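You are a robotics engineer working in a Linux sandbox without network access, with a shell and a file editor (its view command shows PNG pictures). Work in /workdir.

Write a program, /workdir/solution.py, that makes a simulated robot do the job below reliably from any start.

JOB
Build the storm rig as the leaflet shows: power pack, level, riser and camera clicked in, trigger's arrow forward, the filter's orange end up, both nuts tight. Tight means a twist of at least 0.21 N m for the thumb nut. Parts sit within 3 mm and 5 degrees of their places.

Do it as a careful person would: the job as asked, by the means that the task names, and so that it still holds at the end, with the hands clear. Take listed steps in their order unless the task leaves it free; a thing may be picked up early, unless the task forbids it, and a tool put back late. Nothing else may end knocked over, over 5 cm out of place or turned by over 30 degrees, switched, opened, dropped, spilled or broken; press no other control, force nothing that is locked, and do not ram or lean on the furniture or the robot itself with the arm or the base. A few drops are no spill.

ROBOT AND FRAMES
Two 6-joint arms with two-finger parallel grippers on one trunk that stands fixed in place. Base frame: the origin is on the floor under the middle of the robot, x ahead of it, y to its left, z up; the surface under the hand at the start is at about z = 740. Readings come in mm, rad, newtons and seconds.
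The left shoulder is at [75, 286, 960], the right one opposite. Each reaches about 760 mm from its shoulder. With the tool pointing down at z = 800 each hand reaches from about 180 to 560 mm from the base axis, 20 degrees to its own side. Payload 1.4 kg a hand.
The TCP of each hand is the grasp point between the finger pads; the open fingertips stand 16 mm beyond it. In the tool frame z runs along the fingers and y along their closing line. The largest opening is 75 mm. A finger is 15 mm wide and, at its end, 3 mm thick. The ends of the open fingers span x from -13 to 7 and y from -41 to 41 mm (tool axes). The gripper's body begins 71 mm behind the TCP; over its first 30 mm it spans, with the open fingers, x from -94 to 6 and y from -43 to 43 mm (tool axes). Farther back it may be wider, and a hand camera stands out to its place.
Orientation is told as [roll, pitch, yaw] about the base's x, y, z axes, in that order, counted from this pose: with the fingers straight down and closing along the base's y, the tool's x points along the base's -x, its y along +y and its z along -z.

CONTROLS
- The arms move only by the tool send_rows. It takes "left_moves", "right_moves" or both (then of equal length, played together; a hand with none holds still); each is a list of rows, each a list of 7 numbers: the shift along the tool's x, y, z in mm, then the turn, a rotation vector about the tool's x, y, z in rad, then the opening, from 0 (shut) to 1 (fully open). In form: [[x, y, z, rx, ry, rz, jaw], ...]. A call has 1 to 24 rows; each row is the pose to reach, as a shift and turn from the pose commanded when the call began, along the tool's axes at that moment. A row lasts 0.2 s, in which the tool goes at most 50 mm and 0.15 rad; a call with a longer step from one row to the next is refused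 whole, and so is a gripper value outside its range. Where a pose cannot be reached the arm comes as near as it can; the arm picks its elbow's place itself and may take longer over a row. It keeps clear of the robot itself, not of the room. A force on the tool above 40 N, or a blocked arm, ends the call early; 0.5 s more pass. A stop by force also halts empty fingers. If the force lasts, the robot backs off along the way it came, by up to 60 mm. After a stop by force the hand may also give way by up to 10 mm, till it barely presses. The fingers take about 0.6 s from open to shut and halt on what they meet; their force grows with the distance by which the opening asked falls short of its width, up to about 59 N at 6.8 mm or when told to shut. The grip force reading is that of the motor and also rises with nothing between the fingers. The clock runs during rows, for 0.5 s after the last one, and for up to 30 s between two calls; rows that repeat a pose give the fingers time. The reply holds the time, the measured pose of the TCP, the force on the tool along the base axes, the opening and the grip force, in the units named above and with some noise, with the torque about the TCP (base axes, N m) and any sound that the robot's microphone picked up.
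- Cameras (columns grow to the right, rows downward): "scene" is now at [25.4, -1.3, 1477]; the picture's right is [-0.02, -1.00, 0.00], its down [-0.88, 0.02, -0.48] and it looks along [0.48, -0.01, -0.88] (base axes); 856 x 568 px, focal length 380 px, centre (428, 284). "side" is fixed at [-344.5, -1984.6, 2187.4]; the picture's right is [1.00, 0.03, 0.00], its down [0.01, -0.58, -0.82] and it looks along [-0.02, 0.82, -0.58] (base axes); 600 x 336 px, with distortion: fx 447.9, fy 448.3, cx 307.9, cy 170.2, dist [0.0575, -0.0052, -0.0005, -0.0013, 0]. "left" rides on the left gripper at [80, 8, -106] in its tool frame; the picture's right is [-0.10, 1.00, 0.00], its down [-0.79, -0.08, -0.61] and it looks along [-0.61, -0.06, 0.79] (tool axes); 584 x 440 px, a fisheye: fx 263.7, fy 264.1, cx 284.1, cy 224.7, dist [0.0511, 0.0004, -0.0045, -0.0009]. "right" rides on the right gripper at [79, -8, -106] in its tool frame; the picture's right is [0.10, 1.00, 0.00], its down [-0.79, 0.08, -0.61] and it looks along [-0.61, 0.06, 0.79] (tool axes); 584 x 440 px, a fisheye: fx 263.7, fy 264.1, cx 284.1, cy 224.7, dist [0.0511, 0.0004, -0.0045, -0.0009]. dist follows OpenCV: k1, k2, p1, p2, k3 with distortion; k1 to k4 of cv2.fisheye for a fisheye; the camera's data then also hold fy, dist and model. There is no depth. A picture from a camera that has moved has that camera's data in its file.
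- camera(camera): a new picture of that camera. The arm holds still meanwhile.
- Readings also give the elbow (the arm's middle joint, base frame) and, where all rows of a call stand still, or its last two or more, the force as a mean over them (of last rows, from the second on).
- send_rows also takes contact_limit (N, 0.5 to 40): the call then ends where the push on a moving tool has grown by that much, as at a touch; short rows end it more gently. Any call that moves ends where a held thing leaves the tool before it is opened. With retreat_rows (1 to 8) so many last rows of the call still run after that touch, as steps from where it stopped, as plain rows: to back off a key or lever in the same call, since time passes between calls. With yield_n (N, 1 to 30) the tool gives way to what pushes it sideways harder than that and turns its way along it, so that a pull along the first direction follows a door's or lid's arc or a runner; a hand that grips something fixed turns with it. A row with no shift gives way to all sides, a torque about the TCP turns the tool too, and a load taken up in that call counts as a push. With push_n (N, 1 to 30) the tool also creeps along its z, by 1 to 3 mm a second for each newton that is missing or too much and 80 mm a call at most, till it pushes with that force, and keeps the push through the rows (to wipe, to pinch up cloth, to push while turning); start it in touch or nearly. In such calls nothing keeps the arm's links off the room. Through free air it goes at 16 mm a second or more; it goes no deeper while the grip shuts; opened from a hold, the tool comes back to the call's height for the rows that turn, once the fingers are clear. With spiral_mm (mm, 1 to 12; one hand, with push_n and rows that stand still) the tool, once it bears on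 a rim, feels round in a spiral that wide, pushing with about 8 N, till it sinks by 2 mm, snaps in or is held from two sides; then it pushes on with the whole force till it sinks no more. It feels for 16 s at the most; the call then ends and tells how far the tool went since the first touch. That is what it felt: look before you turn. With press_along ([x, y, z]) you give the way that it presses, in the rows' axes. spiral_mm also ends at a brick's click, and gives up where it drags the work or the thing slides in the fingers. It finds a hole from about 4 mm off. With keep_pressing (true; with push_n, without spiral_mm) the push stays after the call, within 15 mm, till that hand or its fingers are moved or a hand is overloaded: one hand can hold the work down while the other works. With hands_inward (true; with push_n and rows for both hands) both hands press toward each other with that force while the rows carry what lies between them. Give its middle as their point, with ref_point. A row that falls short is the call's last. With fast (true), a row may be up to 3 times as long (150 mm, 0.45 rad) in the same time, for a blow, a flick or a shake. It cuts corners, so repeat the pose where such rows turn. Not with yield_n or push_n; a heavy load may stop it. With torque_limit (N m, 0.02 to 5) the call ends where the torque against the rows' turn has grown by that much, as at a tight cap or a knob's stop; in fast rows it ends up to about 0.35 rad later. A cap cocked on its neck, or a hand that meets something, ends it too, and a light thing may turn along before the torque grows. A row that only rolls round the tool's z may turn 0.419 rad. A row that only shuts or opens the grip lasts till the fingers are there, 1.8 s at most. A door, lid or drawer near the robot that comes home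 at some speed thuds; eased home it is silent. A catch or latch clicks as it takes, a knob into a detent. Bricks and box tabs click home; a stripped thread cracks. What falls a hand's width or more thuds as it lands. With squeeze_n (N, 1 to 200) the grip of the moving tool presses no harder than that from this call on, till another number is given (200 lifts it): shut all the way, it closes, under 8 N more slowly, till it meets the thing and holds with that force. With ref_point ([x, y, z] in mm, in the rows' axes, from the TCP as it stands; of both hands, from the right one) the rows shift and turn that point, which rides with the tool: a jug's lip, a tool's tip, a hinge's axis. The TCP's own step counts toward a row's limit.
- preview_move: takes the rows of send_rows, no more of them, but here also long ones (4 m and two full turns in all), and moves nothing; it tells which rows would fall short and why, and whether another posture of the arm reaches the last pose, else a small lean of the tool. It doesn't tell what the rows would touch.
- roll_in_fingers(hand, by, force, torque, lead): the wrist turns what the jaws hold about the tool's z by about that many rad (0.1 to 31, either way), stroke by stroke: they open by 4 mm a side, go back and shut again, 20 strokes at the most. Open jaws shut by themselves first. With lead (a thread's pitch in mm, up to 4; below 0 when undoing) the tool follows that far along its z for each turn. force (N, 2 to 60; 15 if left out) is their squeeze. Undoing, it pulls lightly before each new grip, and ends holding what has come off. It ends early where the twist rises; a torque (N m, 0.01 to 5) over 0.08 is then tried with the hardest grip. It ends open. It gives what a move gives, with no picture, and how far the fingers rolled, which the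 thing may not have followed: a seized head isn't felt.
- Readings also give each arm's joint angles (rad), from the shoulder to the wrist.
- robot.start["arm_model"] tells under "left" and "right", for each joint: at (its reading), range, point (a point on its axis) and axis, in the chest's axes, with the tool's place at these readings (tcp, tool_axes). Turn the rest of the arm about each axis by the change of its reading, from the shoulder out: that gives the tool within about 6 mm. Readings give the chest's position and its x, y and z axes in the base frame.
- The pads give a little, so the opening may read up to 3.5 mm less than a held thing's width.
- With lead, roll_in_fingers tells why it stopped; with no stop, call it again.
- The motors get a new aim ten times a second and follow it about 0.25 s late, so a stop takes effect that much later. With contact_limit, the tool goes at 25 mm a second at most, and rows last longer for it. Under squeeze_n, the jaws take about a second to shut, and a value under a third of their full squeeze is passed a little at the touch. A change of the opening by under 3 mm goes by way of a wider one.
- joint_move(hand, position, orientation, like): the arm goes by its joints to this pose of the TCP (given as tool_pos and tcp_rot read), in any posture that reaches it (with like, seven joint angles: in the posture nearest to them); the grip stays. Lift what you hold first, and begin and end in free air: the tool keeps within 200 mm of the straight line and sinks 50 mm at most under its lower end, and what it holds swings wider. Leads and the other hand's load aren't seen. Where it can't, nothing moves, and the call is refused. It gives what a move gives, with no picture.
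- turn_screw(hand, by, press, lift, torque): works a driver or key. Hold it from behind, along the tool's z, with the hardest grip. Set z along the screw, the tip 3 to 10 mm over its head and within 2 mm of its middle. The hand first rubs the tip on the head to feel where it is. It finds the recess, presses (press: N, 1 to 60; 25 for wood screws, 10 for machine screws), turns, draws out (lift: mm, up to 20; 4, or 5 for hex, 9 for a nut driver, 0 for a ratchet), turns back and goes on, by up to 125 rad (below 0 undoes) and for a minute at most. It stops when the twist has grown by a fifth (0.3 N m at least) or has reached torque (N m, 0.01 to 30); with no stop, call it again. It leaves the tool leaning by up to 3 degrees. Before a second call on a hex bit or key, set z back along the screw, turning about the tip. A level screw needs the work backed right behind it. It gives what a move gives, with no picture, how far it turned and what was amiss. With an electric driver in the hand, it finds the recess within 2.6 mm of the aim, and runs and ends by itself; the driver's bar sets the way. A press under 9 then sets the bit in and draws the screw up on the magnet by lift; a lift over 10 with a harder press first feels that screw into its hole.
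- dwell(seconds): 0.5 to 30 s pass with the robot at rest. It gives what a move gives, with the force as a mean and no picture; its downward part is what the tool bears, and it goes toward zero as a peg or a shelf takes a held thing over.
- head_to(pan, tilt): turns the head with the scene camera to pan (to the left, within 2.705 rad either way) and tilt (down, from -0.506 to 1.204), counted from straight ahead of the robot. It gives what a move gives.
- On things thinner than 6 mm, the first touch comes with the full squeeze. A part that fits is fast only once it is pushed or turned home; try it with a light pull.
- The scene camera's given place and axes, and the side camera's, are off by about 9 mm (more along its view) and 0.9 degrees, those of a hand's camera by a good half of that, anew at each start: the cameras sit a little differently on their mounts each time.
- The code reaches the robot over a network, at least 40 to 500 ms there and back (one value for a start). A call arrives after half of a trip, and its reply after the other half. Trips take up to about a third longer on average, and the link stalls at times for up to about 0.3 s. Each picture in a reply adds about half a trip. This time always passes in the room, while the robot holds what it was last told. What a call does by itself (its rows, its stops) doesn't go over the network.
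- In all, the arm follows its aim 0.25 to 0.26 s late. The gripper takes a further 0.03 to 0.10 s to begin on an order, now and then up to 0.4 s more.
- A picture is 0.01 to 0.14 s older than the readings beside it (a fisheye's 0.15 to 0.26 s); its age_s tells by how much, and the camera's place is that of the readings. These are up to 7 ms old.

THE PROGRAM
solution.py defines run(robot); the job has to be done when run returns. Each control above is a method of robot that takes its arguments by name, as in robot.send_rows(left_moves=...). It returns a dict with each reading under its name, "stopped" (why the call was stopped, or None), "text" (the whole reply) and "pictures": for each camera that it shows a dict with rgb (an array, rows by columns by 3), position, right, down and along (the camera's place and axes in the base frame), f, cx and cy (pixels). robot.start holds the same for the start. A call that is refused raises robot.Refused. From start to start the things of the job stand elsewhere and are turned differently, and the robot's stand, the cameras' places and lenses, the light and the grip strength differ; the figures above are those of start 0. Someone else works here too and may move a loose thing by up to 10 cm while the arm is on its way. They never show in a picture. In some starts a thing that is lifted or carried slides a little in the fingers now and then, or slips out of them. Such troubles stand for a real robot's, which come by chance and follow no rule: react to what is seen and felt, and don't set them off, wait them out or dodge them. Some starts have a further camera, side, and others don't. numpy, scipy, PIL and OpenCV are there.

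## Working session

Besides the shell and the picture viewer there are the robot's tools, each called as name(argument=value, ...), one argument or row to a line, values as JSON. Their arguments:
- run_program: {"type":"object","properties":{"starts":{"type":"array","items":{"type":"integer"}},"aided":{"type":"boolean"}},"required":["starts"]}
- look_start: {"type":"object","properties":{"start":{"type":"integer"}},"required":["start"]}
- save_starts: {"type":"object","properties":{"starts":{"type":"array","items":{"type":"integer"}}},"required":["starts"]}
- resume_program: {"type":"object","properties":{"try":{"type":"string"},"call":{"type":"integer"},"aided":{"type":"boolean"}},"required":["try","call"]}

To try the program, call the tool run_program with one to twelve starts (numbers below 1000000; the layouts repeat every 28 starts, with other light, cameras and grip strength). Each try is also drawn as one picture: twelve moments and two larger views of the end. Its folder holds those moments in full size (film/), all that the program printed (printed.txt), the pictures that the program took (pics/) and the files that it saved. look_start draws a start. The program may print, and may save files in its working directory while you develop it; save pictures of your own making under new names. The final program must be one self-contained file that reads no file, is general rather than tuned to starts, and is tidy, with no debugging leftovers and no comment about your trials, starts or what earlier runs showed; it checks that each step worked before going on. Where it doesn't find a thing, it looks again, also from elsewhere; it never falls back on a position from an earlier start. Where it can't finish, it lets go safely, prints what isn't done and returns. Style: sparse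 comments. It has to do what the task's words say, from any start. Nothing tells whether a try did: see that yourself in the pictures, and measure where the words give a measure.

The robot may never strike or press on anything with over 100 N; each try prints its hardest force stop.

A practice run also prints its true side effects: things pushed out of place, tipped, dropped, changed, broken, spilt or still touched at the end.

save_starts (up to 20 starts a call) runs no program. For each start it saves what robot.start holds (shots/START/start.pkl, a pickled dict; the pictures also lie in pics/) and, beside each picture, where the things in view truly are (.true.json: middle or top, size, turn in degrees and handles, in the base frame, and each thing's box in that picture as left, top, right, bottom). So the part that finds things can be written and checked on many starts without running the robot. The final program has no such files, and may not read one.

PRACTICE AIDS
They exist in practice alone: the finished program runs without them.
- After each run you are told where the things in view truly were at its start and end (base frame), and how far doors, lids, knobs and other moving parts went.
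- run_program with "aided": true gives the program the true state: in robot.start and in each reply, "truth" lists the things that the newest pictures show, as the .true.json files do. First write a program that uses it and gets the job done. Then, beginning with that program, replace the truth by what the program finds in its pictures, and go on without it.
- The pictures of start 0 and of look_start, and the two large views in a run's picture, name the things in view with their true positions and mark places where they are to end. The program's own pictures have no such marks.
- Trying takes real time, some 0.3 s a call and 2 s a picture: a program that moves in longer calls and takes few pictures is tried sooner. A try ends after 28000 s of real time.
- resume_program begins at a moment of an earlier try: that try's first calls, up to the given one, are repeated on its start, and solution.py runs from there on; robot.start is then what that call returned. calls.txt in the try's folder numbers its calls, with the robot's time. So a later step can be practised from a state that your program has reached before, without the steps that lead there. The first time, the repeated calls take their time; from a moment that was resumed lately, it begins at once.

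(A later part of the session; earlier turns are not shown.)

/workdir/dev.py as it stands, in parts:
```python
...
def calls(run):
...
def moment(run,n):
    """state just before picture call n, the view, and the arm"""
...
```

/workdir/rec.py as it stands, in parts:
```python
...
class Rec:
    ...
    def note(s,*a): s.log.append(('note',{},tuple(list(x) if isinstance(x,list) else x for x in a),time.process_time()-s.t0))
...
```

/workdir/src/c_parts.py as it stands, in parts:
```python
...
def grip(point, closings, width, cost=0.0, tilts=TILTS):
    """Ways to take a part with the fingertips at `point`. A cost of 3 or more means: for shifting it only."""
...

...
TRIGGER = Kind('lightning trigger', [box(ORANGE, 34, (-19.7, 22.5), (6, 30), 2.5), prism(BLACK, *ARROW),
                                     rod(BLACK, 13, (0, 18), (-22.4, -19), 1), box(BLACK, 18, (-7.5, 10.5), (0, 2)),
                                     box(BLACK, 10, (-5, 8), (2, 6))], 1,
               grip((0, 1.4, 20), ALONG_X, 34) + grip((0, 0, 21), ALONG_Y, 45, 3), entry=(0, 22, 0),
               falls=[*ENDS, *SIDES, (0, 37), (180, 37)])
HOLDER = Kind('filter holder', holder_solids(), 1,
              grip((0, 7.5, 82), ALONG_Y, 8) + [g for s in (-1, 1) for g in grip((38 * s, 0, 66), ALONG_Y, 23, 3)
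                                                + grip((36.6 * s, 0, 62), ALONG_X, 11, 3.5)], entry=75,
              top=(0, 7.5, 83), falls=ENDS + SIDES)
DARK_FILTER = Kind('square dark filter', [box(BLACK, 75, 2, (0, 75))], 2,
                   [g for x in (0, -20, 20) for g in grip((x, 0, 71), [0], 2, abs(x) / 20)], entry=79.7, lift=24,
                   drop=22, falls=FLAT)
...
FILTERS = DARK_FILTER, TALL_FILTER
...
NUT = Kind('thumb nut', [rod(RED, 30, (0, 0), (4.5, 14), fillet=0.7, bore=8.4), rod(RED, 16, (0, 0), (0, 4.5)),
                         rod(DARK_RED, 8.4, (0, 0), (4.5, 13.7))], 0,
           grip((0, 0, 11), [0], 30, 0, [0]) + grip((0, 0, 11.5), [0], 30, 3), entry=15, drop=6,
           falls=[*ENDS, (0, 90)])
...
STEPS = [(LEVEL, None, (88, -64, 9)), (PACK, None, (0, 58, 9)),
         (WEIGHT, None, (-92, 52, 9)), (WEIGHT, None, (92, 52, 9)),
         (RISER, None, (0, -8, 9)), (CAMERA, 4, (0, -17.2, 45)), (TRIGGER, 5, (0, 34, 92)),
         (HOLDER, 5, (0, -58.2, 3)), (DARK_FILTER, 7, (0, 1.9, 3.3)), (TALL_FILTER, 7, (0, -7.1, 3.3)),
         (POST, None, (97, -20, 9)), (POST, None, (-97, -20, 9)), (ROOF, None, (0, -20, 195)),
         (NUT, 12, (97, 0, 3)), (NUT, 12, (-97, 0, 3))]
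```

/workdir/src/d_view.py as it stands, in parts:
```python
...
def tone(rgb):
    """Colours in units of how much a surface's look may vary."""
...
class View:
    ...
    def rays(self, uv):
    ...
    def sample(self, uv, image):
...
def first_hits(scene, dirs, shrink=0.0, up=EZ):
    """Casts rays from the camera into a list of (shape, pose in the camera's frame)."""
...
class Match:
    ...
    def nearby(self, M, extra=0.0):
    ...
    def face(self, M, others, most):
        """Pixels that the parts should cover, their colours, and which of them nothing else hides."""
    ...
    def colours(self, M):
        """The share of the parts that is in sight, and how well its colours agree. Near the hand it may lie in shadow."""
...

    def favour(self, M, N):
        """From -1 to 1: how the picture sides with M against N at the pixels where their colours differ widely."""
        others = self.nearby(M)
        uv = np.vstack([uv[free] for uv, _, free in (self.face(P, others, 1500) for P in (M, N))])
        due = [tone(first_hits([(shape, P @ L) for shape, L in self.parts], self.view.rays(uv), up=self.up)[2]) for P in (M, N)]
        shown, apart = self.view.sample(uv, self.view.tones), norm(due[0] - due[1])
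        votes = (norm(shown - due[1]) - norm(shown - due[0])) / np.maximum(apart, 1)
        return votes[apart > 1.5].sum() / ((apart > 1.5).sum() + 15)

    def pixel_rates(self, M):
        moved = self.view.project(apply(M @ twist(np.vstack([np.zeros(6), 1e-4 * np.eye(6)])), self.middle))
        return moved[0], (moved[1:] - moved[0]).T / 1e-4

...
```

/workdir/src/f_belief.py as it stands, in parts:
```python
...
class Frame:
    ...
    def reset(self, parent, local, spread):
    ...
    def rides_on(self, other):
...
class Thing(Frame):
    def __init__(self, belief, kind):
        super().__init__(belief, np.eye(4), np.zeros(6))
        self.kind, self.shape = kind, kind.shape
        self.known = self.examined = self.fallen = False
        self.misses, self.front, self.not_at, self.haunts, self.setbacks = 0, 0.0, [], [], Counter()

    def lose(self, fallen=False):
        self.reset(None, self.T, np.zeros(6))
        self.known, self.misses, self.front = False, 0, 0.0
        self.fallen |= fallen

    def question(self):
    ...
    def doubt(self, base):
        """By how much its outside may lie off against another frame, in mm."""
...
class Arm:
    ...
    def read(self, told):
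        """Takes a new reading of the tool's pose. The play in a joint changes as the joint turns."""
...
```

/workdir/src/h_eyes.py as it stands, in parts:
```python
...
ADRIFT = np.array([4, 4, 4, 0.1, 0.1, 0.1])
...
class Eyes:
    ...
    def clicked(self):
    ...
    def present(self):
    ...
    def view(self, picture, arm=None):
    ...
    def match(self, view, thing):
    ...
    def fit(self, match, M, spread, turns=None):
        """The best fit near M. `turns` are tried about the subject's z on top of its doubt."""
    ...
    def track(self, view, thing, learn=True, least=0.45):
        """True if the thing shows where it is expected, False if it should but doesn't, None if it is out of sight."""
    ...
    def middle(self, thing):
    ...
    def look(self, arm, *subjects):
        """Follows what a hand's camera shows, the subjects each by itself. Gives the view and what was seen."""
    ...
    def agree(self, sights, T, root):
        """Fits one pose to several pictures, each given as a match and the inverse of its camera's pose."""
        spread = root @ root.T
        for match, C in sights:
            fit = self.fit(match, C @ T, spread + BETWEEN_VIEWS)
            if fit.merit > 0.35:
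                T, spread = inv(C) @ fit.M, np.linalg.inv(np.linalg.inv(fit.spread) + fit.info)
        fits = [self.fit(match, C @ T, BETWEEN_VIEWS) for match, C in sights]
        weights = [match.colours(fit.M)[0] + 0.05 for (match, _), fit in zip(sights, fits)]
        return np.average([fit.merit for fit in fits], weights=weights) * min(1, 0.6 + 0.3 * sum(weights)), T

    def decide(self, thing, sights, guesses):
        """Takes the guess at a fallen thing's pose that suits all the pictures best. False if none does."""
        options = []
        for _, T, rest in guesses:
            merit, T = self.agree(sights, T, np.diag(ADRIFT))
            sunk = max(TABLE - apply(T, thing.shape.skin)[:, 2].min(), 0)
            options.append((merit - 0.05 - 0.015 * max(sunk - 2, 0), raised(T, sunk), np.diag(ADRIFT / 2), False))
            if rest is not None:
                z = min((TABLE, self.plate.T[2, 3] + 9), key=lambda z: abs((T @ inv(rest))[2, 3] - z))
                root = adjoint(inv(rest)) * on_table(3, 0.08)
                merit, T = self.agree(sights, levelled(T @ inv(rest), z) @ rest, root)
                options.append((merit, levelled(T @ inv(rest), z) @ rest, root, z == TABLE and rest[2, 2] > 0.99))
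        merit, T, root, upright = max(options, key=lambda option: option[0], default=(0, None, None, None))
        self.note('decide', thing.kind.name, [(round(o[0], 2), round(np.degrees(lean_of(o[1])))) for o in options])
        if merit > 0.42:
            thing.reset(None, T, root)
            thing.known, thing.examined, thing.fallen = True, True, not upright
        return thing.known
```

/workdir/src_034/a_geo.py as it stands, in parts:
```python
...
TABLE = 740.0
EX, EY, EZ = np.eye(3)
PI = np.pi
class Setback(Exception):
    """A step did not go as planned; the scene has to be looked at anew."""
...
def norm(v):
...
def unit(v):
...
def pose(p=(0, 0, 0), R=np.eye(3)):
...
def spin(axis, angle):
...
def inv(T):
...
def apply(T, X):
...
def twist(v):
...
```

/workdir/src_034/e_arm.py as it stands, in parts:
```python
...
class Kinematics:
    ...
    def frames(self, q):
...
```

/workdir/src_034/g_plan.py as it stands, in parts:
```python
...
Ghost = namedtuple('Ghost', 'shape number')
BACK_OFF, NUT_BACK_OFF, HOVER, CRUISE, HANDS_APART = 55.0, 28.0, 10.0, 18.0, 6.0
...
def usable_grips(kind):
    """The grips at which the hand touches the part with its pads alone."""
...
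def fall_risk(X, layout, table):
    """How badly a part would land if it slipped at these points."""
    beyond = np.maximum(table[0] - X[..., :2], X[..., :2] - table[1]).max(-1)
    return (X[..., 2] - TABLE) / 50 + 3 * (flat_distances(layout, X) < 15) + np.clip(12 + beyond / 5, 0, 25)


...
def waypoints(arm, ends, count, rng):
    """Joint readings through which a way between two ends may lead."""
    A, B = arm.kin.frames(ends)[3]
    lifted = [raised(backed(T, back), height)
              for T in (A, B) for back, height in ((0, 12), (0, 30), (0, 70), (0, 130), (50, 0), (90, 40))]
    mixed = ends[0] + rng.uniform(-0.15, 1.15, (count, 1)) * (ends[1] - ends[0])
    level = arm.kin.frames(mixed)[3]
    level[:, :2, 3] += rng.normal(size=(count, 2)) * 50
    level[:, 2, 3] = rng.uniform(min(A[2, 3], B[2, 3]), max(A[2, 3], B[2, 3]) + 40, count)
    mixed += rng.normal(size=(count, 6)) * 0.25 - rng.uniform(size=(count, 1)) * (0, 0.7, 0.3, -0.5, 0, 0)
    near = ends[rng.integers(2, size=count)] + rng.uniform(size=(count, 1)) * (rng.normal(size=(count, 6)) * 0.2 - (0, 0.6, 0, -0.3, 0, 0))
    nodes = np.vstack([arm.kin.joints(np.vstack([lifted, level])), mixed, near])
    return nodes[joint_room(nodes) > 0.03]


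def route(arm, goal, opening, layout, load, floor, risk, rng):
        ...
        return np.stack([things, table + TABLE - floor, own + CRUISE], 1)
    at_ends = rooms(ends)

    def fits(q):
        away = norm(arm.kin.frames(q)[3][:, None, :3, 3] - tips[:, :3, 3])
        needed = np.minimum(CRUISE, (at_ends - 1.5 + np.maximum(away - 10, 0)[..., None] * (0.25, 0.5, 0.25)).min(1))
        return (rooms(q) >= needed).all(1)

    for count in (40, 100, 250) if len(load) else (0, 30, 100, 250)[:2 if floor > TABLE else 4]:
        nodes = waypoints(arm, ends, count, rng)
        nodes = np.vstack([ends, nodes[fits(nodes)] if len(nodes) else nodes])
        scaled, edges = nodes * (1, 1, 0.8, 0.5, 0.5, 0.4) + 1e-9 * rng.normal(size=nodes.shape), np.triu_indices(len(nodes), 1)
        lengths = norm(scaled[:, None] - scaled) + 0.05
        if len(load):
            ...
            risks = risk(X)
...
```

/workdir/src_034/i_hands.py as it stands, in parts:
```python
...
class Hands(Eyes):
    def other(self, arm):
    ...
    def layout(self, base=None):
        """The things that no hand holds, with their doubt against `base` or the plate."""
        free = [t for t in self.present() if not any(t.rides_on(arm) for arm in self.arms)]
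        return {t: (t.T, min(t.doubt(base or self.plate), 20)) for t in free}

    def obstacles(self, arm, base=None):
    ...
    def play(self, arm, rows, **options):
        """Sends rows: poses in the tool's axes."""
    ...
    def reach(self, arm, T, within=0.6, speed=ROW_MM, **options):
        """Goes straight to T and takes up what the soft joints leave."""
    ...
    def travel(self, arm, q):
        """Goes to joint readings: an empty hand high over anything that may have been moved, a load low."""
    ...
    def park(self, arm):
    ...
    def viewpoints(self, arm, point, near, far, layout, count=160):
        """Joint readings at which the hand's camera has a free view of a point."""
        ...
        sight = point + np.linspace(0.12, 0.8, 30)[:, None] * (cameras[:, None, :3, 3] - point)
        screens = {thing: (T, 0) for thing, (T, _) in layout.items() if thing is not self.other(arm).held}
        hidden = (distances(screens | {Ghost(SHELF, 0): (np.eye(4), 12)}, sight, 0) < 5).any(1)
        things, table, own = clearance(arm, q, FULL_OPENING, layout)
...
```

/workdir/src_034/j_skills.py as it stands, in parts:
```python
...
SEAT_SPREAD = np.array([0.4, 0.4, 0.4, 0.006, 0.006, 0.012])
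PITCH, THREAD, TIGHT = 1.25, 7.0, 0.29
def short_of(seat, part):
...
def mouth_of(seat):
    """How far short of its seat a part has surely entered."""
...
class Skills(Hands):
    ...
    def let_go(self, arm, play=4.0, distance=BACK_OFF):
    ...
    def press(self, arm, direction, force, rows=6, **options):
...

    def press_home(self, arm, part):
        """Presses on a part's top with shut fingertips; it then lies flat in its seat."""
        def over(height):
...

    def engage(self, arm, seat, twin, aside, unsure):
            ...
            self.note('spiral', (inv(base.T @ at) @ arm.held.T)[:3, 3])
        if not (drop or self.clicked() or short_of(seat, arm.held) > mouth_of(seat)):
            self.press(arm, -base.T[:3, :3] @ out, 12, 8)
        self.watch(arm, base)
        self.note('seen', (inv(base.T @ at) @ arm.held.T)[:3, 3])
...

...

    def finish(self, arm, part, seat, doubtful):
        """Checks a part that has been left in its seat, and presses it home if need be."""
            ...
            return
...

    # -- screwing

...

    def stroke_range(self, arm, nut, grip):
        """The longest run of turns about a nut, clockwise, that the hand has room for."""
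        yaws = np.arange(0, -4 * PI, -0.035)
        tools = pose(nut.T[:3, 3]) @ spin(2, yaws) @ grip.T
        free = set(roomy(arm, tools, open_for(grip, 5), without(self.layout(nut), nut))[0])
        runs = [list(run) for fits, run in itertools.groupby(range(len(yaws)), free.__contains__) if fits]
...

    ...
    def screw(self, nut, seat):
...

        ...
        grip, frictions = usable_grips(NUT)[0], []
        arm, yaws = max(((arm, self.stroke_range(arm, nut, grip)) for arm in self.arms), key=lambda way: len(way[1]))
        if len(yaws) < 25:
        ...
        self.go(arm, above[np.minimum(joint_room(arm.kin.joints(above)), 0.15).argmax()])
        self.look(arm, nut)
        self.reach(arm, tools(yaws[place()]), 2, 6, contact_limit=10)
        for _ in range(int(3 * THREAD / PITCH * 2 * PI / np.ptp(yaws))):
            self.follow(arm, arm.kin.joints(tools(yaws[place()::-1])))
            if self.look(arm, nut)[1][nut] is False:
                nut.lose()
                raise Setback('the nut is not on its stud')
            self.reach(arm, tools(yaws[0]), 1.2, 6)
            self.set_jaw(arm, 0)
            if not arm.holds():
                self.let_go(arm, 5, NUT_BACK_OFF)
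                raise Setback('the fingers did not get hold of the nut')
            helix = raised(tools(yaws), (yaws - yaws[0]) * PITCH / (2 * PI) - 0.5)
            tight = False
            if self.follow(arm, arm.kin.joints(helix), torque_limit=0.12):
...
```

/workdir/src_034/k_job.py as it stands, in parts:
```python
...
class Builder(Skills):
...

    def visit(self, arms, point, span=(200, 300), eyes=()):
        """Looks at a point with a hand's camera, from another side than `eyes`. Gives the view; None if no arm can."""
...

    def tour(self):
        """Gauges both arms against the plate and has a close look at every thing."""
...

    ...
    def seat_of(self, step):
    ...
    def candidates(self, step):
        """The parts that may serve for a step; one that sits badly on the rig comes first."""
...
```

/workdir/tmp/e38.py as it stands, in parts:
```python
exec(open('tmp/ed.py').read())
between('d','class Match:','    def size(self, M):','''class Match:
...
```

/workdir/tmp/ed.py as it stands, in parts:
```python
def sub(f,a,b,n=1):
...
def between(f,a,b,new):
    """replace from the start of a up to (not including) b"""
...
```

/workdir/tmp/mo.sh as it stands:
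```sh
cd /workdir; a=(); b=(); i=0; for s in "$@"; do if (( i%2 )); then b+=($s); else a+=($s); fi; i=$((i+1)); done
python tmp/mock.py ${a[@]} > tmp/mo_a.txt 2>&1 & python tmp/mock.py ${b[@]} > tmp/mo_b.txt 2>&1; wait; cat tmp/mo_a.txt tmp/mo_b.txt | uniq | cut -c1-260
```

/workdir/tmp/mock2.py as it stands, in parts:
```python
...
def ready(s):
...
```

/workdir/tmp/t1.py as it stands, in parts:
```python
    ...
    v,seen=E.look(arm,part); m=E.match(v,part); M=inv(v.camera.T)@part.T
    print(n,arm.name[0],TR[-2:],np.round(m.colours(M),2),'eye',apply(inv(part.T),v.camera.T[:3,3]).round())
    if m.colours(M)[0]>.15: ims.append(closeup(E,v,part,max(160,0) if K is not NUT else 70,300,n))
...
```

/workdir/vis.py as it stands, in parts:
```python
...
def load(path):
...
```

```bash
cd /workdir && cat tmp/ed.py && cat > tmp/e1.py <<'E'
exec(open('tmp/ed.py').read())
# visit moves to Hands
between('k','    def visit(self','    def tour(self','')
s=open('src/i_hands.py').read().rstrip('\n')
s+='''

    def visit(self, arms, point, span=(200, 300), eyes=(), face=0 * EZ):
        """Looks at a point with a hand's camera, from the side `face` and not from that of `eyes`. None if no arm can."""
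        def cost(option):
            arm, q = option
            side = unit(apply(arm.kin.frames(q)[3], arm.camera.local[:3, 3]) - point)
            return norm(q - arm.q) + 12 * max((side @ unit(eye - point) for eye in eyes), default=0) - 24 * side @ face
        options = [(arm, q) for arm in arms for q in self.viewpoints(arm, point, *span, self.layout())[:30 if eyes else 6]]
        for arm, q in sorted(options, key=cost)[:3]:
            try:
                self.park(self.other(arm))
                self.travel(arm, q)
            except NoWay:
                continue
            return self.look(arm)[0]
        return None


'''
open('src/i_hands.py','w').write(s)
sub('i','''        """The things that no hand holds, with their doubt against `base` or the plate."""
        free = [t for t in self.present() if not any(t.rides_on(arm) for arm in self.arms)]
        return {t: (t.T, min(t.doubt(base or self.plate), 20)) for t in free}
''','''        """The things that no hand holds, with their doubt against `base` or the plate, and where lost ones may stand."""
        free = [t for t in self.present() if not any(t.rides_on(arm) for arm in self.arms)]
        lurking = {Ghost(t.shape, (t, i)): (T, 3) for t in self.things if t.astray for i, T in enumerate(t.haunts[:2])}
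        return {t: (t.T, min(t.doubt(base or self.plate), 20)) for t in free} | lurking
''')
sub('f','''        self.known = self.examined = self.fallen = False
''','''        self.known = self.examined = self.fallen = self.astray = False
''')
sub('f','''        self.fallen |= fallen
''','''        self.fallen = self.astray = self.fallen or fallen
''')
sub('h','''            thing.known, thing.examined, thing.fallen = True, True, not upright
''','''            thing.known, thing.examined, thing.fallen, thing.astray = True, True, not upright, False
''')
sub('i','''if thing is not self.other(arm).held}
''','''if thing in self.present() and thing is not self.other(arm).held}
''')
# presence
between('d','    def favour(self','    def pixel_rates','''    def favour(self, M, N=None):
        """From -1 to 1: how the picture sides with M against N, or against no subject, where their colours differ widely."""
        others = self.nearby(M)
        uv = np.vstack([uv[free] for uv, _, free in (self.face(P, others, 1500) for P in (M, N) if P is not None)])
        scenes = [[(shape, P @ L) for shape, L in self.parts if P is not None] + others for P in (M, N)]
        due = [tone(first_hits(scene, self.view.rays(uv), up=self.up)[2]) for scene in scenes]
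        shown, apart = self.view.sample(uv, self.view.tones), norm(due[0] - due[1])
        votes = (norm(shown - due[1]) - norm(shown - due[0])) / np.maximum(apart, 1)
        return votes[apart > 1.5].sum() / ((apart > 1.5).sum() + 15)

''')
sub('g','''    return (X[..., 2] - TABLE) / 50 + 3''','''    return (np.abs(X[..., 2] - TABLE) / 60) ** 1.5 + 3''')
sub('g','''    level[:, 2, 3] = rng.uniform(min(A[2, 3], B[2, 3]), max(A[2, 3], B[2, 3]) + 40, count)
''','''    level[:, 2, 3] = min(A[2, 3], B[2, 3]) + (abs(A[2, 3] - B[2, 3]) + 40) * rng.uniform(size=count) ** 2
''')
sub('g','for count in (40, 100, 250) if len(load)','for count in (70, 120, 250) if len(load)')
E
python tmp/e1.py; grep -n "astray" src/*.py; cat dev.py | head -60
```

```text
def sub(f,a,b,n=1):
    f=[x for x in __import__('glob').glob('/workdir/src/'+f+'*')][0] if len(f)==1 else f
    s=open(f).read(); assert s.count(a)>=1,(f,a); open(f,'w').write(s.replace(a,b) if n==0 else s.replace(a,b,n))
def between(f,a,b,new):
    """replace from the start of a up to (not including) b"""
    f=[x for x in __import__('glob').glob('/workdir/src/'+f+'*')][0] if len(f)==1 else f
    s=open(f).read(); i=s.index(a); j=s.index(b,i+len(a)) if b else len(s); open(f,'w').write(s[:i]+new+s[j:])
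src/f_belief.py:75:        self.known = self.examined = self.fallen = self.astray = False
src/f_belief.py:81:        self.fallen = self.astray = self.fallen or fallen
src/h_eyes.py:419:            thing.known, thing.examined, thing.fallen, thing.astray = True, True, not upright, False
src/i_hands.py:29:        lurking = {Ghost(t.shape, (t, i)): (T, 3) for t in self.things if t.astray for i, T in enumerate(t.haunts[:2])}
import os
os.environ['OMP_NUM_THREADS']=os.environ['OPENBLAS_NUM_THREADS']='1'
import sys,glob,pickle,json,time
from PIL import Image
for _f in sorted(glob.glob('/workdir/src/*.py')): exec(compile(open(_f).read(),_f,'exec'))
cv2.setNumThreads(1)
np.set_printoptions(precision=2,suppress=True,linewidth=200)
def logs(pat):
    out=[]
    for f in sorted(glob.glob(f'/workdir/runs/{pat}/log.pkl')):
        for tag,c,r in pickle.load(open(f,'rb')): out.append((f.split('/')[-2],tag,c,r))
    return out
def sheet(ims,cols,name='/workdir/tmp/m.png'):
    ims=list(ims); h=max(i.shape[0] for i in ims); w=max(i.shape[1] for i in ims)
    ims=[np.pad(i,((0,h-i.shape[0]),(0,w-i.shape[1]),(0,0))) for i in ims]
    while len(ims)%cols: ims.append(np.zeros_like(ims[0]))
    Image.fromarray(np.vstack([np.hstack(ims[i:i+cols]) for i in range(0,len(ims),cols)])).save(name)
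PAL=[(255,0,255),(0,255,255),(0,255,0),(255,0,0)]
def zoom(view,c,span,n=500,draw=(),gamma=.7,label=None):
    """virtual camera on point c (camera frame); draw = list of uv arrays"""
    a=unit(c); D=np.linalg.norm(c); u=unit(-EX+a[0]*a) if view.fisheye is not None else unit(EX-a[0]*a); v=np.cross(a,u); s=(np.arange(n)-n/2)*span/n
    uv=view.project(c+s[None,:,None]*u+s[:,None,None]*v).astype(np.float32)
    im=cv2.remap(view.raw,uv,None,cv2.INTER_CUBIC); im=(255*np.clip(im/255,0,1)**gamma).astype(np.uint8)
    for k,pts in enumerate(draw):
        if not len(pts): continue
        d=view.rays(pts); d=d*(D/(d@a))[:,None]; xy=np.c_[d@u,d@v]*n/span+n/2
        for x,y in xy:
            if 0<=x<n and 0<=y<n: cv2.circle(im,(int(x*16),int(y*16)),14,PAL[k%4],-1,cv2.LINE_AA,4)
    if label is not None: cv2.putText(im,str(label),(3,16),0,.55,(255,0,0),2)
    return im
def overlay(E,view,k=1.,label=None,crop=None):
    im=cv2.resize(np.clip(view.rgb*170,0,255).astype(np.uint8),None,fx=k,fy=k,interpolation=cv2.INTER_CUBIC)
    for t in E.present():
        m=Match(view,[(t.shape,np.eye(4))],E.scene(view,[t])); M=inv(view.camera.T)@t.T
        e=m.edges(M,m.nearby(M),int(np.clip(m.size(M)*2.5*k,15,250)))
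        for x,y in (e.uv+.5)*k-.5: cv2.circle(im,(int(x*16),int(y*16)),9,PAL[0],-1,cv2.LINE_AA,4)
    if crop: im=np.ascontiguousarray(im[int(crop[1]*k):int(crop[3]*k),int(crop[0]*k):int(crop[2]*k)])
    if label is not None: cv2.putText(im,str(label),(3,16),0,.55,(255,0,0),2)
    return im
def truth_of(s):
    T={}
    for f in sorted(glob.glob(f'/workdir/shots/{s%28}/pics/*.true.json')):
        for t in json.load(open(f))['things']: T[(t['name'],tuple(t['centre']))]=t
    return list(T.values())
def errors(E,truth):
    out={}
    for i,t in enumerate(E.things):
        ts=[u for u in truth if u['name']==t.kind.name]
        if t not in E.present(): out[t]=None; continue
        if not ts: continue
        c=apply(t.T,t.shape.middle); u=min(ts,key=lambda u:norm(np.array(u['centre'])-c))
        out[t]=np.r_[c-u['centre'],0 if t.kind.round else np.degrees(wrap(yaw_of(t.T)-np.radians(u['yaw']),t.kind.period))]
    return out
def short(t): return t.kind.name.split()[-1][:4]
class Still:
    def __init__(s,start): s.start=start
def calls(run):
    d=glob.glob(f'/workdir/runs/{run}')[-1]; L=pickle.load(open(d+'/calls.pkl','rb')); n=L[0][2].get('offset',0)
    F={c:sorted(glob.glob(f'{d}/pics/*_{c}.png'),key=lambda f:int(f.split('/')[-1].split('_')[0])) for c in ('left','right','scene','side')}
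    for name,kw,r,t in L:
```

```bash
cd /workdir && cat > tmp/e2.py <<'E'
exec(open('tmp/ed.py').read())
sub('h','''        return np.average([fit.merit for fit in fits], weights=weights) * min(1, 0.6 + 0.3 * sum(weights)), T
''','''        merits = [fit.merit * (1 + min(match.favour(fit.M), 0)) for (match, _), fit in zip(sights, fits)]
        return np.average(merits, weights=weights) * min(1, 0.6 + 0.3 * sum(weights)), T
''')
sub('h','''        options = []
        for _, T, rest in guesses:
''','''        options = [(*self.agree(sights, T, np.diag(ADRIFT / 4)), np.diag(ADRIFT / 4), False) for T in thing.haunts[:2]]
        for _, T, rest in guesses:
''')
between('j','    def finish(self','    # -- screwing','''    def confirm(self, arm, part):
        """Looks from other sides for a part that doesn't show in its seat. A filter shows best from the front."""
        eyes, face = [arm.camera.T[:3, 3]], -self.plate.T[:3, 1] * (part.kind in FILTERS)
        for _ in range(3):
            view = self.visit(self.arms, self.middle(part), (170, 260), eyes, face)
            if view:
                eyes.append(view.camera.T[:3, 3])
                seen = self.track(view, part)
                self.note('confirm', seen, self.match(view, part).favour(inv(view.camera.T) @ part.T))
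                if seen and self.match(view, part).favour(inv(view.camera.T) @ part.T) > -0.3:
                    return
        part.lose(fallen=True)
        raise Setback(f'the {part.kind.name} is not in its seat')

    def finish(self, arm, part, seat, doubtful):
        """Checks a part that has been left in its seat, and presses it home if need be."""
        kind, seen = part.kind, self.look(arm, part)[1][part]
        self.note('left', (inv(seat.base.T @ seat.at) @ part.T)[:3, 3], self.sounds, seen)
        if kind.top and (not self.clicked() if kind.clicks else doubtful or seen is False or short_of(seat, part) > 2):
            self.press_home(arm, part)
            seen = self.look(arm, part)[1][part]
            self.note('pressed home', (inv(seat.base.T @ seat.at) @ part.T)[:3, 3], self.sounds, seen)
        if kind.clicks and self.clicked():
            return
        if not seen:
            self.confirm(arm, part)
        if kind.clicks or kind is not NUT and short_of(seat, part) > (1.8 if kind is TRIGGER else 3):
            raise Setback(f'the {kind.name} is not home')

''')
sub('j','''        tools = pose(nut.T[:3, 3]) @ spin(2, yaws) @ grip.T
        free''','''        tools = pose(seat.base.T @ seat.at[:, 3][:, None][:, 0])[:3] if 0 else None
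        free''') if 0 else None
between('j','    def stroke_range(self','        free = set(roomy','''    def stroke_range(self, arm, nut, seat, grip):
        """The longest run of turns about a nut, clockwise, that the hand has room for."""
        yaws = np.arange(0, -4 * PI, -0.035)
        tools = pose(apply(seat.base.T @ seat.at, THREAD * EZ)) @ spin(2, yaws) @ grip.T
''')
sub('j','self.stroke_range(arm, nut, grip)','self.stroke_range(arm, nut, seat, grip)')
sub('j','''            if self.look(arm, nut)[1][nut] is False:
                nut.lose()
                raise Setback('the nut is not on its stud')
            self.reach(arm, tools(yaws[0]), 1.2, 6)
''','''            self.look(arm, nut)
            self.reach(arm, tools(yaws[0]), 1.2, 6)
''')
sub('j','''                self.let_go(arm, 5, NUT_BACK_OFF)
                raise Setback('the fingers did not get hold of the nut')
''','''                self.let_go(arm, 5, NUT_BACK_OFF)
                self.confirm(arm, nut)
                raise Setback('the fingers did not get hold of the nut')
''')
sub('j','''        if not (drop or self.clicked() or short_of(seat, arm.held) > mouth_of(seat)):
            self.press(arm, -base.T[:3, :3] @ out, 12, 8)
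''','''        if not out[2]:
            self.shove(arm, -base.T[:3, :3] @ out)
        elif not (drop or self.clicked() or short_of(seat, arm.held) > mouth_of(seat)):
            self.press(arm, -base.T[:3, :3] @ out, 12, 8)
''')
sub('j','''    def press_home(self''','''    def shove(self, arm, direction):
        """Pushes sideways. The wrist gives and would wedge the part, so the hand rocks against that; then it eases off."""
        along, axis = np.array([direction, np.cross(direction, EZ)]) @ arm.T[:3, :3]
        angles = 0.09 * np.sin(np.linspace(0, 2 * PI, 17)) ** 2
        self.play(arm, twist(np.outer(angles, np.r_[0, 0, 0, axis])), push_n=7, press_along=along.tolist())
        self.note('shoved', arm.T[:3, 3])
        self.press(arm, direction, 1, 8)

    def press_home(self''')
E
python tmp/e2.py; python tmp/lint.py; python - <<'E'
import numpy as np
from scipy.spatial.transform import Rotation as R
# push toward -x (robot side); load-induced pitch was negative (about base y). axis = direction x EZ
print(np.cross([-1,0,0],[0,0,1]))
E
sed -n 60,120p dev.py
```

```text
arity passed.add((a, b))
unused: ['EX', 'measure']
long lines: 22 164
[0 1 0]
    for name,kw,r,t in L:
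        if name=='note': continue
        r['no']=n
        for c,p in r.get('pictures',{}).items(): p['file']=F[c].pop(0) if F.get(c) else None
        n+=1
    return L
def pic(p): return {**p,'rgb':np.array(Image.open(p['file']).convert('RGB'))}
exec(open('/workdir/rec.py').read()); np.set_printoptions(precision=2)
def start_of(L): return {**L[0][2],'pictures':{k:pic(p) for k,p in L[0][2]['pictures'].items()}}
def shots_of(E,L):
    for name,kw,r,t in L[1:]:
        if name=='note' or 'refused' in r: continue
        if 'left_tool_pos' in r: E.take(r)
        for c,p in r['pictures'].items():
            yield {a.name:a for a in E.arms}.get(c),pic(p),r
RUNS14=[f'014_start{s}' for s in (30,31,32,34,35,36,45,47,50,52,54,55)]
def moment(run,n):
    """state just before picture call n, the view, and the arm"""
    L=calls(run); k=-1; state=None
    for name,kw,r,t in L:
        if name=='note':
            if r[0]=='state': state=r[1]
        elif 'refused' not in r and r['no']==n:
            E=thaw(state,Still(None)); c=kw['camera']; arm={a.name:a for a in E.arms}.get(c); p=pic(r['pictures'][c])
            E.picture=lambda a=None:E.view(p,arm); return E,arm,r
def closeup(E,v,t,span=None,n=400,label=None,things=None):
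    M=inv(v.camera.T)@t.T; d=[]
    for u in things or [t]:
        m=Match(v,[(u.shape,np.eye(4))],E.scene(v,[u])); N=inv(v.camera.T)@u.T; d.append(m.edges(N,m.nearby(N),300).uv)
    return zoom(v,apply(M,t.shape.middle),span or 2.6*t.shape.reach,n,d,label=label)
def kind(E,k): return [t for t in E.things if t.kind is k]
def state(run,n,R=None):
    """last frozen state at or before call n"""
    L=calls(run); st=None
    for name,kw,r,t in L:
        if name=='note':
            if r[0]=='state': st=r[1]
            if r[0]=='mark': st=r[3]
        elif 'refused' not in r and r['no']>n: break
    E=thaw(st,R or Still(None)); return E
def tilt(g): return round(float(np.degrees(lean_of(g.T@TOOL_DOWN))))
def wl(found): return sorted((round(float(c),1),a.name[0],tilt(g)) for (a,g),c in found.items())[:8]
```

```bash
cd /workdir && echo "Thing.astray=False; Thing.front=0.0" >> dev.py && python - <<'E'
import glob,pickle,collections
c=collections.Counter()
for d in sorted(glob.glob('/workdir/runs/034_*')):
    L=pickle.load(open(d+'/calls.pkl','rb')); n=-1
    for name,kw,r,t in L:
        if name=='note':
            if r[0]=='step': k=r[2]
            if r[0]=='left': c[k,str(r[3])]+=1
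            if r[0]=='left' and 'dark' in k: print(d[-2:],n,end='; ')
        elif 'refused' not in r: n+=1
print(); print(sorted(c.items()))
E
sed -i 's/np.round(m.colours(M),2),/np.round(m.colours(M),2),"fav",round(m.favour(M),2),/' tmp/t1.py; python tmp/t1.py 034_start69 8 250 470 2>&1 | cut -c1-150 | awk 'NR%2' | head -50
```

```text
67 375; 69 320; 71 384; 72 418; 73 352; 74 257; 76 330; 77 323; 78 379; 79 348; 80 375; 82 427; 
[(('bubble level', 'True'), 12), (('camera riser', 'True'), 12), (('filter holder', 'False'), 1), (('filter holder', 'True'), 11), (('lightning trigger', 'True'), 13), (('power pack', 'False'), 6), (('power pack', 'True'), 6), (('rain roof', 'True'), 8), (('roof post', 'False'), 2), (('roof post', 'None'), 1), (('roof post', 'True'), 15), (('round weight', 'True'), 24), (('silver camera', 'True'), 12), (('square dark filter', 'False'), 1), (('square dark filter', 'None'), 2), (('square dark filter', 'True'), 9), (('tall graduated filter', 'False'), 9), (('tall graduated filter', 'True'), 8), (('thumb nut', 'True'), 17)]
Traceback (most recent call last):
  File "/workdir/src/k_job.py", line 178, in seat_of
```

```bash
cd /workdir && python - <<'E'
exec(open('tmp/ed.py').read())
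between('j','    def confirm(self','    def finish(self','''    def confirm(self, arm, part, seen):
        """Looks from other sides for a part that hasn't shown in its seat. A filter shows best from the front."""
        eyes, face, verdicts = [arm.camera.T[:3, 3]], -self.plate.T[:3, 1] * (part.kind in FILTERS), [seen]
        for _ in range(3):
            view = self.visit(self.arms, self.middle(part), (170, 260), eyes, face)
            if view:
                eyes.append(view.camera.T[:3, 3])
                verdicts.append(self.track(view, part) and bool(self.match(view, part).favour(inv(view.camera.T) @ part.T) > -0.3))
                self.note('confirm', verdicts[-1], self.match(view, part).favour(inv(view.camera.T) @ part.T))
                if verdicts[-1]:
                    return
        if False in verdicts:
            part.lose(fallen=True)
            raise Setback(f'the {part.kind.name} is not in its seat')

''')
sub('j','self.confirm(arm, part)\n','self.confirm(arm, part, seen)\n')
sub('j','self.confirm(arm, nut)\n','self.confirm(arm, nut, None)\n')
E
python tmp/t1.py 034_start69 8 298 470 2>&1 | cut -c1-150 | awk 'NR<8 || NR%2' | head -50
```

```text
300 r ['nut0.87/4', 'filt0.73/1'] [0. 0.] fav 0.0 eye [339. 204. 162.]
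302 r ['nut0.86/1', 'filt0.83/1'] [0. 0.] fav 0.0 eye [346. 205. 133.]
320 r ['roof0.81/2', 'filt0.47/5'] [0.69 0.54] fav -0.4 eye [101.   5. 235.]
326 r ['roof0.94/1', '!filt0.44/1'] [0.66 0.84] fav 0.38 eye [ 164. -114.  283.]
330 l ['plat0.69/2', '?filt0.29/2'] [0.52 0.88] fav 0.41 eye [-184. -101.  152.]
332 l ['roof0.86/1', 'filt0.94/3'] [0.86 0.97] fav 0.59 eye [ -36. -206.  166.]
338 r ['roof0.93/2', '!filt0.35/2'] [0.76 0.87] fav 0.41 eye [ 90. -99. 259.]
344 l ['plat0.72/1', 'filt0.85/5'] [0.76 0.98] fav 0.6 eye [-105. -163.  173.]
351 r ['plat0.63/0', 'roof0.93/1'] [0. 0.] fav 0.0 eye [239. 104.  96.]
358 l ['plat0.67/2', 'filt0.58/1'] [0.33 0.75] fav 0.0 eye [-158.    7.  176.]
362 l ['plat0.73/2', 'filt0.51/4'] [0.84 0.97] fav 0.56 eye [  50. -157.  149.]
366 l ['plat0.69/0', 'filt0.97/4'] [0.79 0.97] fav 0.55 eye [ -94. -192.  170.]
378 l ['plat0.71/1', '!filt0.10/0'] [0.5  0.58] fav -0.08 eye [-152.  -55.  219.]
387 r ['roof0.84/1', 'filt0.68/4'] [0.58 0.58] fav 0.0 eye [157.  -1. 268.]
396 r ['roof0.74/0', 'filt0.95/8'] [0.84 0.97] fav 0.62 eye [  46. -179.  154.]
403 l ['roof0.88/1', 'plat0.59/1'] [0. 0.] fav 0.0 eye [-278.   23.   41.]
407 l ['plat0.61/0', 'filt0.58/12'] [0.31 0.55] fav -0.49 eye [-98.  19. 258.]
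411 l ['plat0.55/3'] [0. 0.] fav 0.0 eye [-136.  160.   48.]
415 l ['post0.95/0', 'post0.96/1'] [0. 0.] fav 0.0 eye [-215.   91.   88.]
419 l ['nut0.76/2', 'filt0.66/1'] [0. 0.] fav 0.0 eye [109. -41.  87.]
423 l [] [0. 0.] fav 0.0 eye [-84. 152. 109.]
429 r ['post0.90/0', 'post0.85/0'] [0. 0.] fav 0.0 eye [ 81. 183. 125.]
435 l ['plat0.65/1'] [0. 0.] fav 0.0 eye [-243.  159.   86.]
443 r ['roof0.89/0', 'filt0.79/2'] [0.68 0.97] fav 0.64 eye [ 148. -141.  205.]
449 l ['roof0.98/1', '!filt0.08/0'] [0.64 0.84] fav 0.33 eye [-114.  -81.  197.]
456 r ['plat0.61/1'] [0. 0.] fav 0.0 eye [222.   2.  78.]
463 l ['plat0.61/1'] [0.03 0.98] fav 0.45 eye [-147.   44.  175.]
467 l ['roof0.90/1', '!filt0.32/3'] [0.87 0.85] fav 0.38 eye [  16. -102.  234.]
```

```bash
cd /workdir && python tmp/t1.py 034_start69 9 320 400 2>&1 | cut -c1-150 | grep -v "\[0. 0.\]" | head -20; echo; for r in 69:292:298 67:345:356 73:322:333 72:390:399; do IFS=: read a b c <<< $r; python - $a $b $c <<'E'
exec(open('dev.py').read())
run='034_start'+sys.argv[1]; L=calls(run)
for n in [r['no'] for name,kw,r,t in L if name=='camera' and 'refused' not in r and int(sys.argv[2])<=r['no']<=int(sys.argv[3]) and kw['camera']!='scene']:
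    E,arm,r=moment(run,n); h=kind(E,HOLDER)[0]
    if not h.rides_on(E.plate): continue
    part=kind(E,DARK_FILTER)[0]
    if arm.held: continue
    part.reset(h,pose(STEPS[8][2]),SEAT_SPREAD); part.known=True
    v,seen=E.look(arm,part); m=E.match(v,part); M=inv(v.camera.T)@part.T
    print(run,n,TR[-1:],np.round(m.colours(M),2),round(m.favour(M),2),apply(inv(part.T),v.camera.T[:3,3]).round())
E
done
```

```text
320 r ['roof0.81/2', '!filt0.07/5'] [0.76 0.21] fav -0.47 eye [101.  11. 235.]
326 r ['roof0.94/1', '!filt0.11/1'] [0.84 0.15] fav -0.68 eye [ 164. -105.  283.]
330 l ['!filt0.24/7', '!filt0.02/1'] [0.48 0.09] fav -0.75 eye [-184.  -92.  152.]
332 l ['!filt0.18/1', '!filt0.05/1'] [0.38 0.11] fav -0.7 eye [ -36. -196.  168.]
338 r ['roof0.92/2', '!filt0.13/1'] [0.87 0.15] fav -0.68 eye [ 90. -90. 259.]
342 l ['filt0.50/4', '!filt0.06/1'] [0.62 0.21] fav -0.36 eye [-122.   44.  227.]
344 l ['filt0.66/1', '?filt0.03/2'] [0.24 0.09] fav -0.75 eye [-104. -153.  175.]
346 l ['roof0.93/1', '!filt0.09/0'] [0.87 0.12] fav -0.74 eye [-102.  -94.  210.]
351 r ['plat0.62/1', 'roof0.93/1'] [0.01 0.14] fav -0.24 eye [239. 113.  96.]
353 r ['roof0.91/1', '!filt0.03/8'] [0.51 0.16] fav -0.44 eye [177.  11. 188.]
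358 l ['!filt0.38/8', '!filt0.07/8'] [0.53 0.22] fav -0.31 eye [-158.   14.  176.]
360 l ['plat0.51/0', '!filt0.10/3'] [0.91 0.09] fav -0.8 eye [  -1. -134.  173.]
362 l ['plat0.56/1', '!filt0.17/17'] [0.9  0.08] fav -0.8 eye [  50. -147.  151.]
364 l ['filt0.83/13', '!filt0.03/0'] [0.77 0.18] fav -0.62 eye [-138.  -37.  206.]
366 l ['!filt0.24/2', '?filt0.16/2'] [0.37 0.1 ] fav -0.77 eye [ -94. -183.  172.]
373 r ['roof0.92/1', '!filt0.05/3'] [0.82 0.13] fav -0.72 eye [168. -94. 213.]
378 l ['filt0.48/12', '!filt0.11/3'] [0.78 0.19] fav -0.6 eye [-152.  -46.  218.]
380 l ['plat0.46/3', '!filt0.07/3'] [0.87 0.08] fav -0.78 eye [ -62. -155.  130.]
387 r ['roof0.84/1', '!filt0.06/4'] [0.72 0.19] fav -0.49 eye [157.  12. 268.]
392 l ['plat0.59/1', 'filt0.67/5'] [0.14 0.08] fav -0.72 eye [-172. -144.  158.]

034_start69 297 ['filt0.53/5'] [0.46 0.64] 0.0 [102.   5. 218.]
034_start67 352 ['!filt0.32/3'] [0.78 0.52] -0.26 [-84.  -6. 247.]
034_start67 354 ['filt0.78/1'] [0. 0.] 0.0 [340.  31. 177.]
034_start67 356 ['filt0.83/1'] [0. 0.] 0.0 [347.  30. 146.]
034_start73 329 ['filt0.63/0'] [0.31 0.71] -0.19 [107.  14. 223.]
034_start73 332 ['filt0.85/0'] [0. 0.] 0.0 [401. 194. 151.]
```

```bash
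cd /workdir && cat tmp/mo2.sh; wc -l tmp/mock*.py; sed -n 1,70p tmp/mock2.py
```

```text
cd /workdir; bash tmp/mo.sh "$@" | sed -E 's/(lev|pac|wei|ris|cam|tri|hol|fil|pos|roo|nut):[lr][0-9]+ //g' | cut -c1-220
  73 tmp/mock.py
  38 tmp/mock2.py
 111 total
"""fallen parts mock: python tmp/mock2.py KIND[:rest,rest] seed0 nseeds"""
src=open('tmp/mock.py').read(); exec(src[:src.index('for s in map(int')])
def ready(s):
    f=f'tmp/ready{s}.pkl'; E,R=world(s)
    if not os.path.exists(f):
        E.attempt=None; E.swing_clear(); E.persist(E.place_plate); E.clear_the_rig(); [E.park(a) for a in E.arms]; open(f,'wb').write(pickle.dumps((freeze(E),R.r)))
    b,R.r=pickle.load(open(f,'rb')); E=R.E=thaw(b,R); R.log=[]; E.placed=E.plate.T; E.vain_searches=Counter(); return E,R
def case(K,ri,seed):
    rng=np.random.default_rng(seed*100+ri); s=int(rng.integers(28)); E,R=ready(s); step=steps_of(K)[0]
    for k in range(step):
        p=E.candidates(k)[-1] if k!=3 and k!=11 else E.candidates(k)[0]; se=E.seat_of(k); p.reset(se.base,se.at,SEAT_SPREAD); E.fitted[k]=p
    part=E.candidates(step)[0]; rest=K.rests[ri]; lay=without(E.layout(),part)
    for o in E.candidates(step)[1:]: o.kind_=o.kind; E.fitted[100]=o
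    for _ in range(3000):
        u=rng.uniform(); xy=part.T[:2,3]*u+(1-u)*E.plate.T[:2,3]+rng.normal(size=2)*(25+_/20); T=standing(*xy,rng.uniform(-PI,PI))@rest; X=apply(T,K.shape.skin)
        if flat_distances({t:(P,0) for t,(P,_) in lay.items()},X).min()>2 and (X[:,:2]>E.table[0]).all() and (X[:,:2]<E.table[1]).all() and X[:,0].min()>175: break
    part.reset(None,T,np.r_[1,1,.3,.01,.01,.02]); part.fallen=True
    return E,R,part,step,s
def report(R):
    out=[]
    for l in R.log:
        if l[0]=='step': out.append(f'{l[3][0]}{l[4]:.0f}[{l[5]:.0f}]')
        if l[0]=='down': out.append(f'>{l[1]}')
        if l[0] in('aside','drag'): out.append({'aside':'~','drag':'DRAG'}[l[0]]+l[1].split()[-1][:4]+'X'*(l[2] is None))
        if l[0]=='pass': out.append(f'PASS{l[2][0]}{l[4]:.0f}')
        if l[0]=='PRINT': out.append('!'+l[1][9:42])
    return ' '.join(out)
if __name__=='__main__' and len(sys.argv)>3:
  Builder.retrieve=lambda s,p:(p.reset(None,p.haunts[0],np.r_[1,1,.3,.01,.01,.02]),setattr(p,'known',True))
  Builder.clear_the_rig0=Builder.clear_the_rig
  for a in sys.argv[3:]:
    K=globals()[a.split(':')[0]]
    for ri in map(int,a.split(':')[1].split(',')) if ':' in a else [i for i,r in enumerate(K.rests) if r[2,2]<.99]:
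        for seed in range(int(sys.argv[1]),int(sys.argv[1])+int(sys.argv[2])):
            pr=print; print=lambda *a:None; E,R,part,step,s=case(K,ri,seed); t0=time.time(); print=lambda *a:R.note('PRINT',*a); ok='ok'; xy=E.middle(part)[:2].round()
            try: E.persist(E.do_step,step,tries=3)
            except Setback: ok='FAIL'
            print=pr; print(a.split(':')[0],ri,f'{np.degrees(lean_of(K.rests[ri])):.0f}',f's{seed} L{s}',xy,ok,report(R)[:150],f'{time.time()-t0:.0f}s',flush=True)
```

```bash
cd /workdir && rm -f tmp/ready*.pkl; cat > tmp/u1.py <<'E'
src=open('tmp/mock2.py').read(); exec(src[:src.index("if __name__")])
E,R=ready(3); arm=E.arms[1]
import inspect
print(E.shove.__name__)
E.shove(arm,-EX)
for k in range(14):
    p=E.candidates(k)[-1] if k!=3 and k!=11 else E.candidates(k)[0]; se=E.seat_of(k); p.reset(se.base,se.at,SEAT_SPREAD); E.fitted[k]=p
nut=E.fitted[13]; print([len(E.stroke_range(a,nut,E.seat_of(13),usable_grips(NUT)[0])) for a in E.arms])
p=E.fitted[10]; p.haunts=[p.T,p.T]; p.lose(True); print(len(E.layout()), [type(k).__name__ for k in E.layout()][-3:])
print(len(E.viewpoints(arm,E.middle(p),170,260,E.layout())))
E.visit=lambda *a,**k: Hands.visit(E,*a,**k)
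for k in (8,9,11):
  f=E.fitted[k]; eyes=[arm.camera.T[:3,3]]
  for _ in range(3):
    E.look=lambda a,*s:(a,{})
    a=Hands.visit(E,E.arms,E.middle(f),(170,260),eyes,-E.plate.T[:3,1]*(f.kind in FILTERS)); eyes.append(a.camera.T[:3,3]); print(f.kind.name,a.name,apply(inv(f.T),a.camera.T[:3,3]).round())
E
python tmp/u1.py 2>&1 | tail -20 & 
cd /workdir; bash tmp/mo2.sh 0 5 9 13 2>&1 | tail; wait
```

```text
shove
[0, 121]
20 ['Thing', 'Ghost', 'Ghost']
8
square dark filter right [ -14. -207.  115.]
square dark filter left [ -20. -196.  120.]
square dark filter left [ -51. -202.  175.]
tall graduated filter left [-107. -186.  146.]
tall graduated filter left [ -60. -197.  135.]
tall graduated filter left [  -5. -234.  151.]
roof post left [-200.  -28.  207.]
roof post left [-127.    4.  326.]
roof post left [-107. -129.  294.]
  File "<string>", line 69, in _do
  File "/workdir/src/k_job.py", line 313, in do_step
    self.screw(self.fitted[step], seat)
    ~~~~~~~~~~^^^^^^^^^^^^^^^^^^^^^^^^^
  File "/workdir/tmp/mock.py", line 52, in screw
    y=max((s.stroke_range(arm,nut,usable_grips(NUT)[0]) for arm in s.arms),key=len); s.note('span',np.ptp(y) if len(y) else 0); nut.local=seat.at
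  File "/workdir/tmp/mock.py", line 52, in <genexpr>
    y=max((s.stroke_range(arm,nut,usable_grips(NUT)[0]) for arm in s.arms),key=len); s.note('span',np.ptp(y) if len(y) else 0); nut.local=seat.at
           ~~~~~~~~~~~~~~^^^^^^^^^^^^^^^^^^^^^^^^^^^^^^
TypeError: Skills.stroke_range() missing 1 required positional argument: 'grip'
```

```bash
cd /workdir && sed -i 's/s.stroke_range(arm,nut,usable/s.stroke_range(arm,nut,seat,usable/' tmp/mock.py && time bash tmp/mo2.sh 0 5 9 13 2 21 2>&1 | tail; cat tmp/x_main.py; cat mk.py | head -30
```

```text
0  (381,-42,-95)->(340,-20,-60)~nut ~nut pac:r19[14]> tri:r12> nut:l0> <4.2> <4.2> | 262c 2316r 124p 53s
9  (394,-48,-87)->(360,-20,-87) ~nut pac:r38> tri:r0> <4.2> nut:r44[9]> <4.2> | 268c 2438r 124p 43s
2  (451,-119,-92)->(403,-140,-75) ~nut pac:l50[8]> wei:l36[15]> pos:l60[7] <4.2> <4.2> | 253c 2230r 120p 42s
5  (454,-249,-95)->(380,-160,-95)~pack ~pack ~nut <2.0> <4.3> | 246c 2193r 116p 37s
13  (451,-112,-91)->(343,-80,-91)~nut ~nut pac:r20[7]> <4.3> <4.2> | 238c 2061r 116p 35s
21  (359,-131,-92)->(340,-120,-75) ~nut ~nut ~trig <4.2> <4.2> | 255c 2297r 120p 42s
def main(R): _run(R)
"""python mk.py [devfile] -> solution.py = src + recorder + devfile"""
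import sys,glob
s=''.join(open(f).read() for f in sorted(glob.glob('src/*.py'))).rstrip()+'\n'
if len(sys.argv)>1:
    s+=open('rec.py').read()+open(sys.argv[1]).read()
open('solution.py','w').write(s)
real	2m19.211s
user	3m56.118s
sys	0m1.487s
```

```bash
cd /workdir && python tmp/lint.py && python mk.py tmp/x_main.py && rm -rf src_035 && cp -r src src_035 && (nice -n 19 bash tmp/mo2.sh 1 3 4 6 7 8 10 11 12 14 15 16 17 18 19 20 22 23 24 25 26 27 > tmp/mock_all.txt 2>&1 &)
```

```text
arity passed.add((a, b))
unused: ['EX', 'measure']
long lines: 23 164
```

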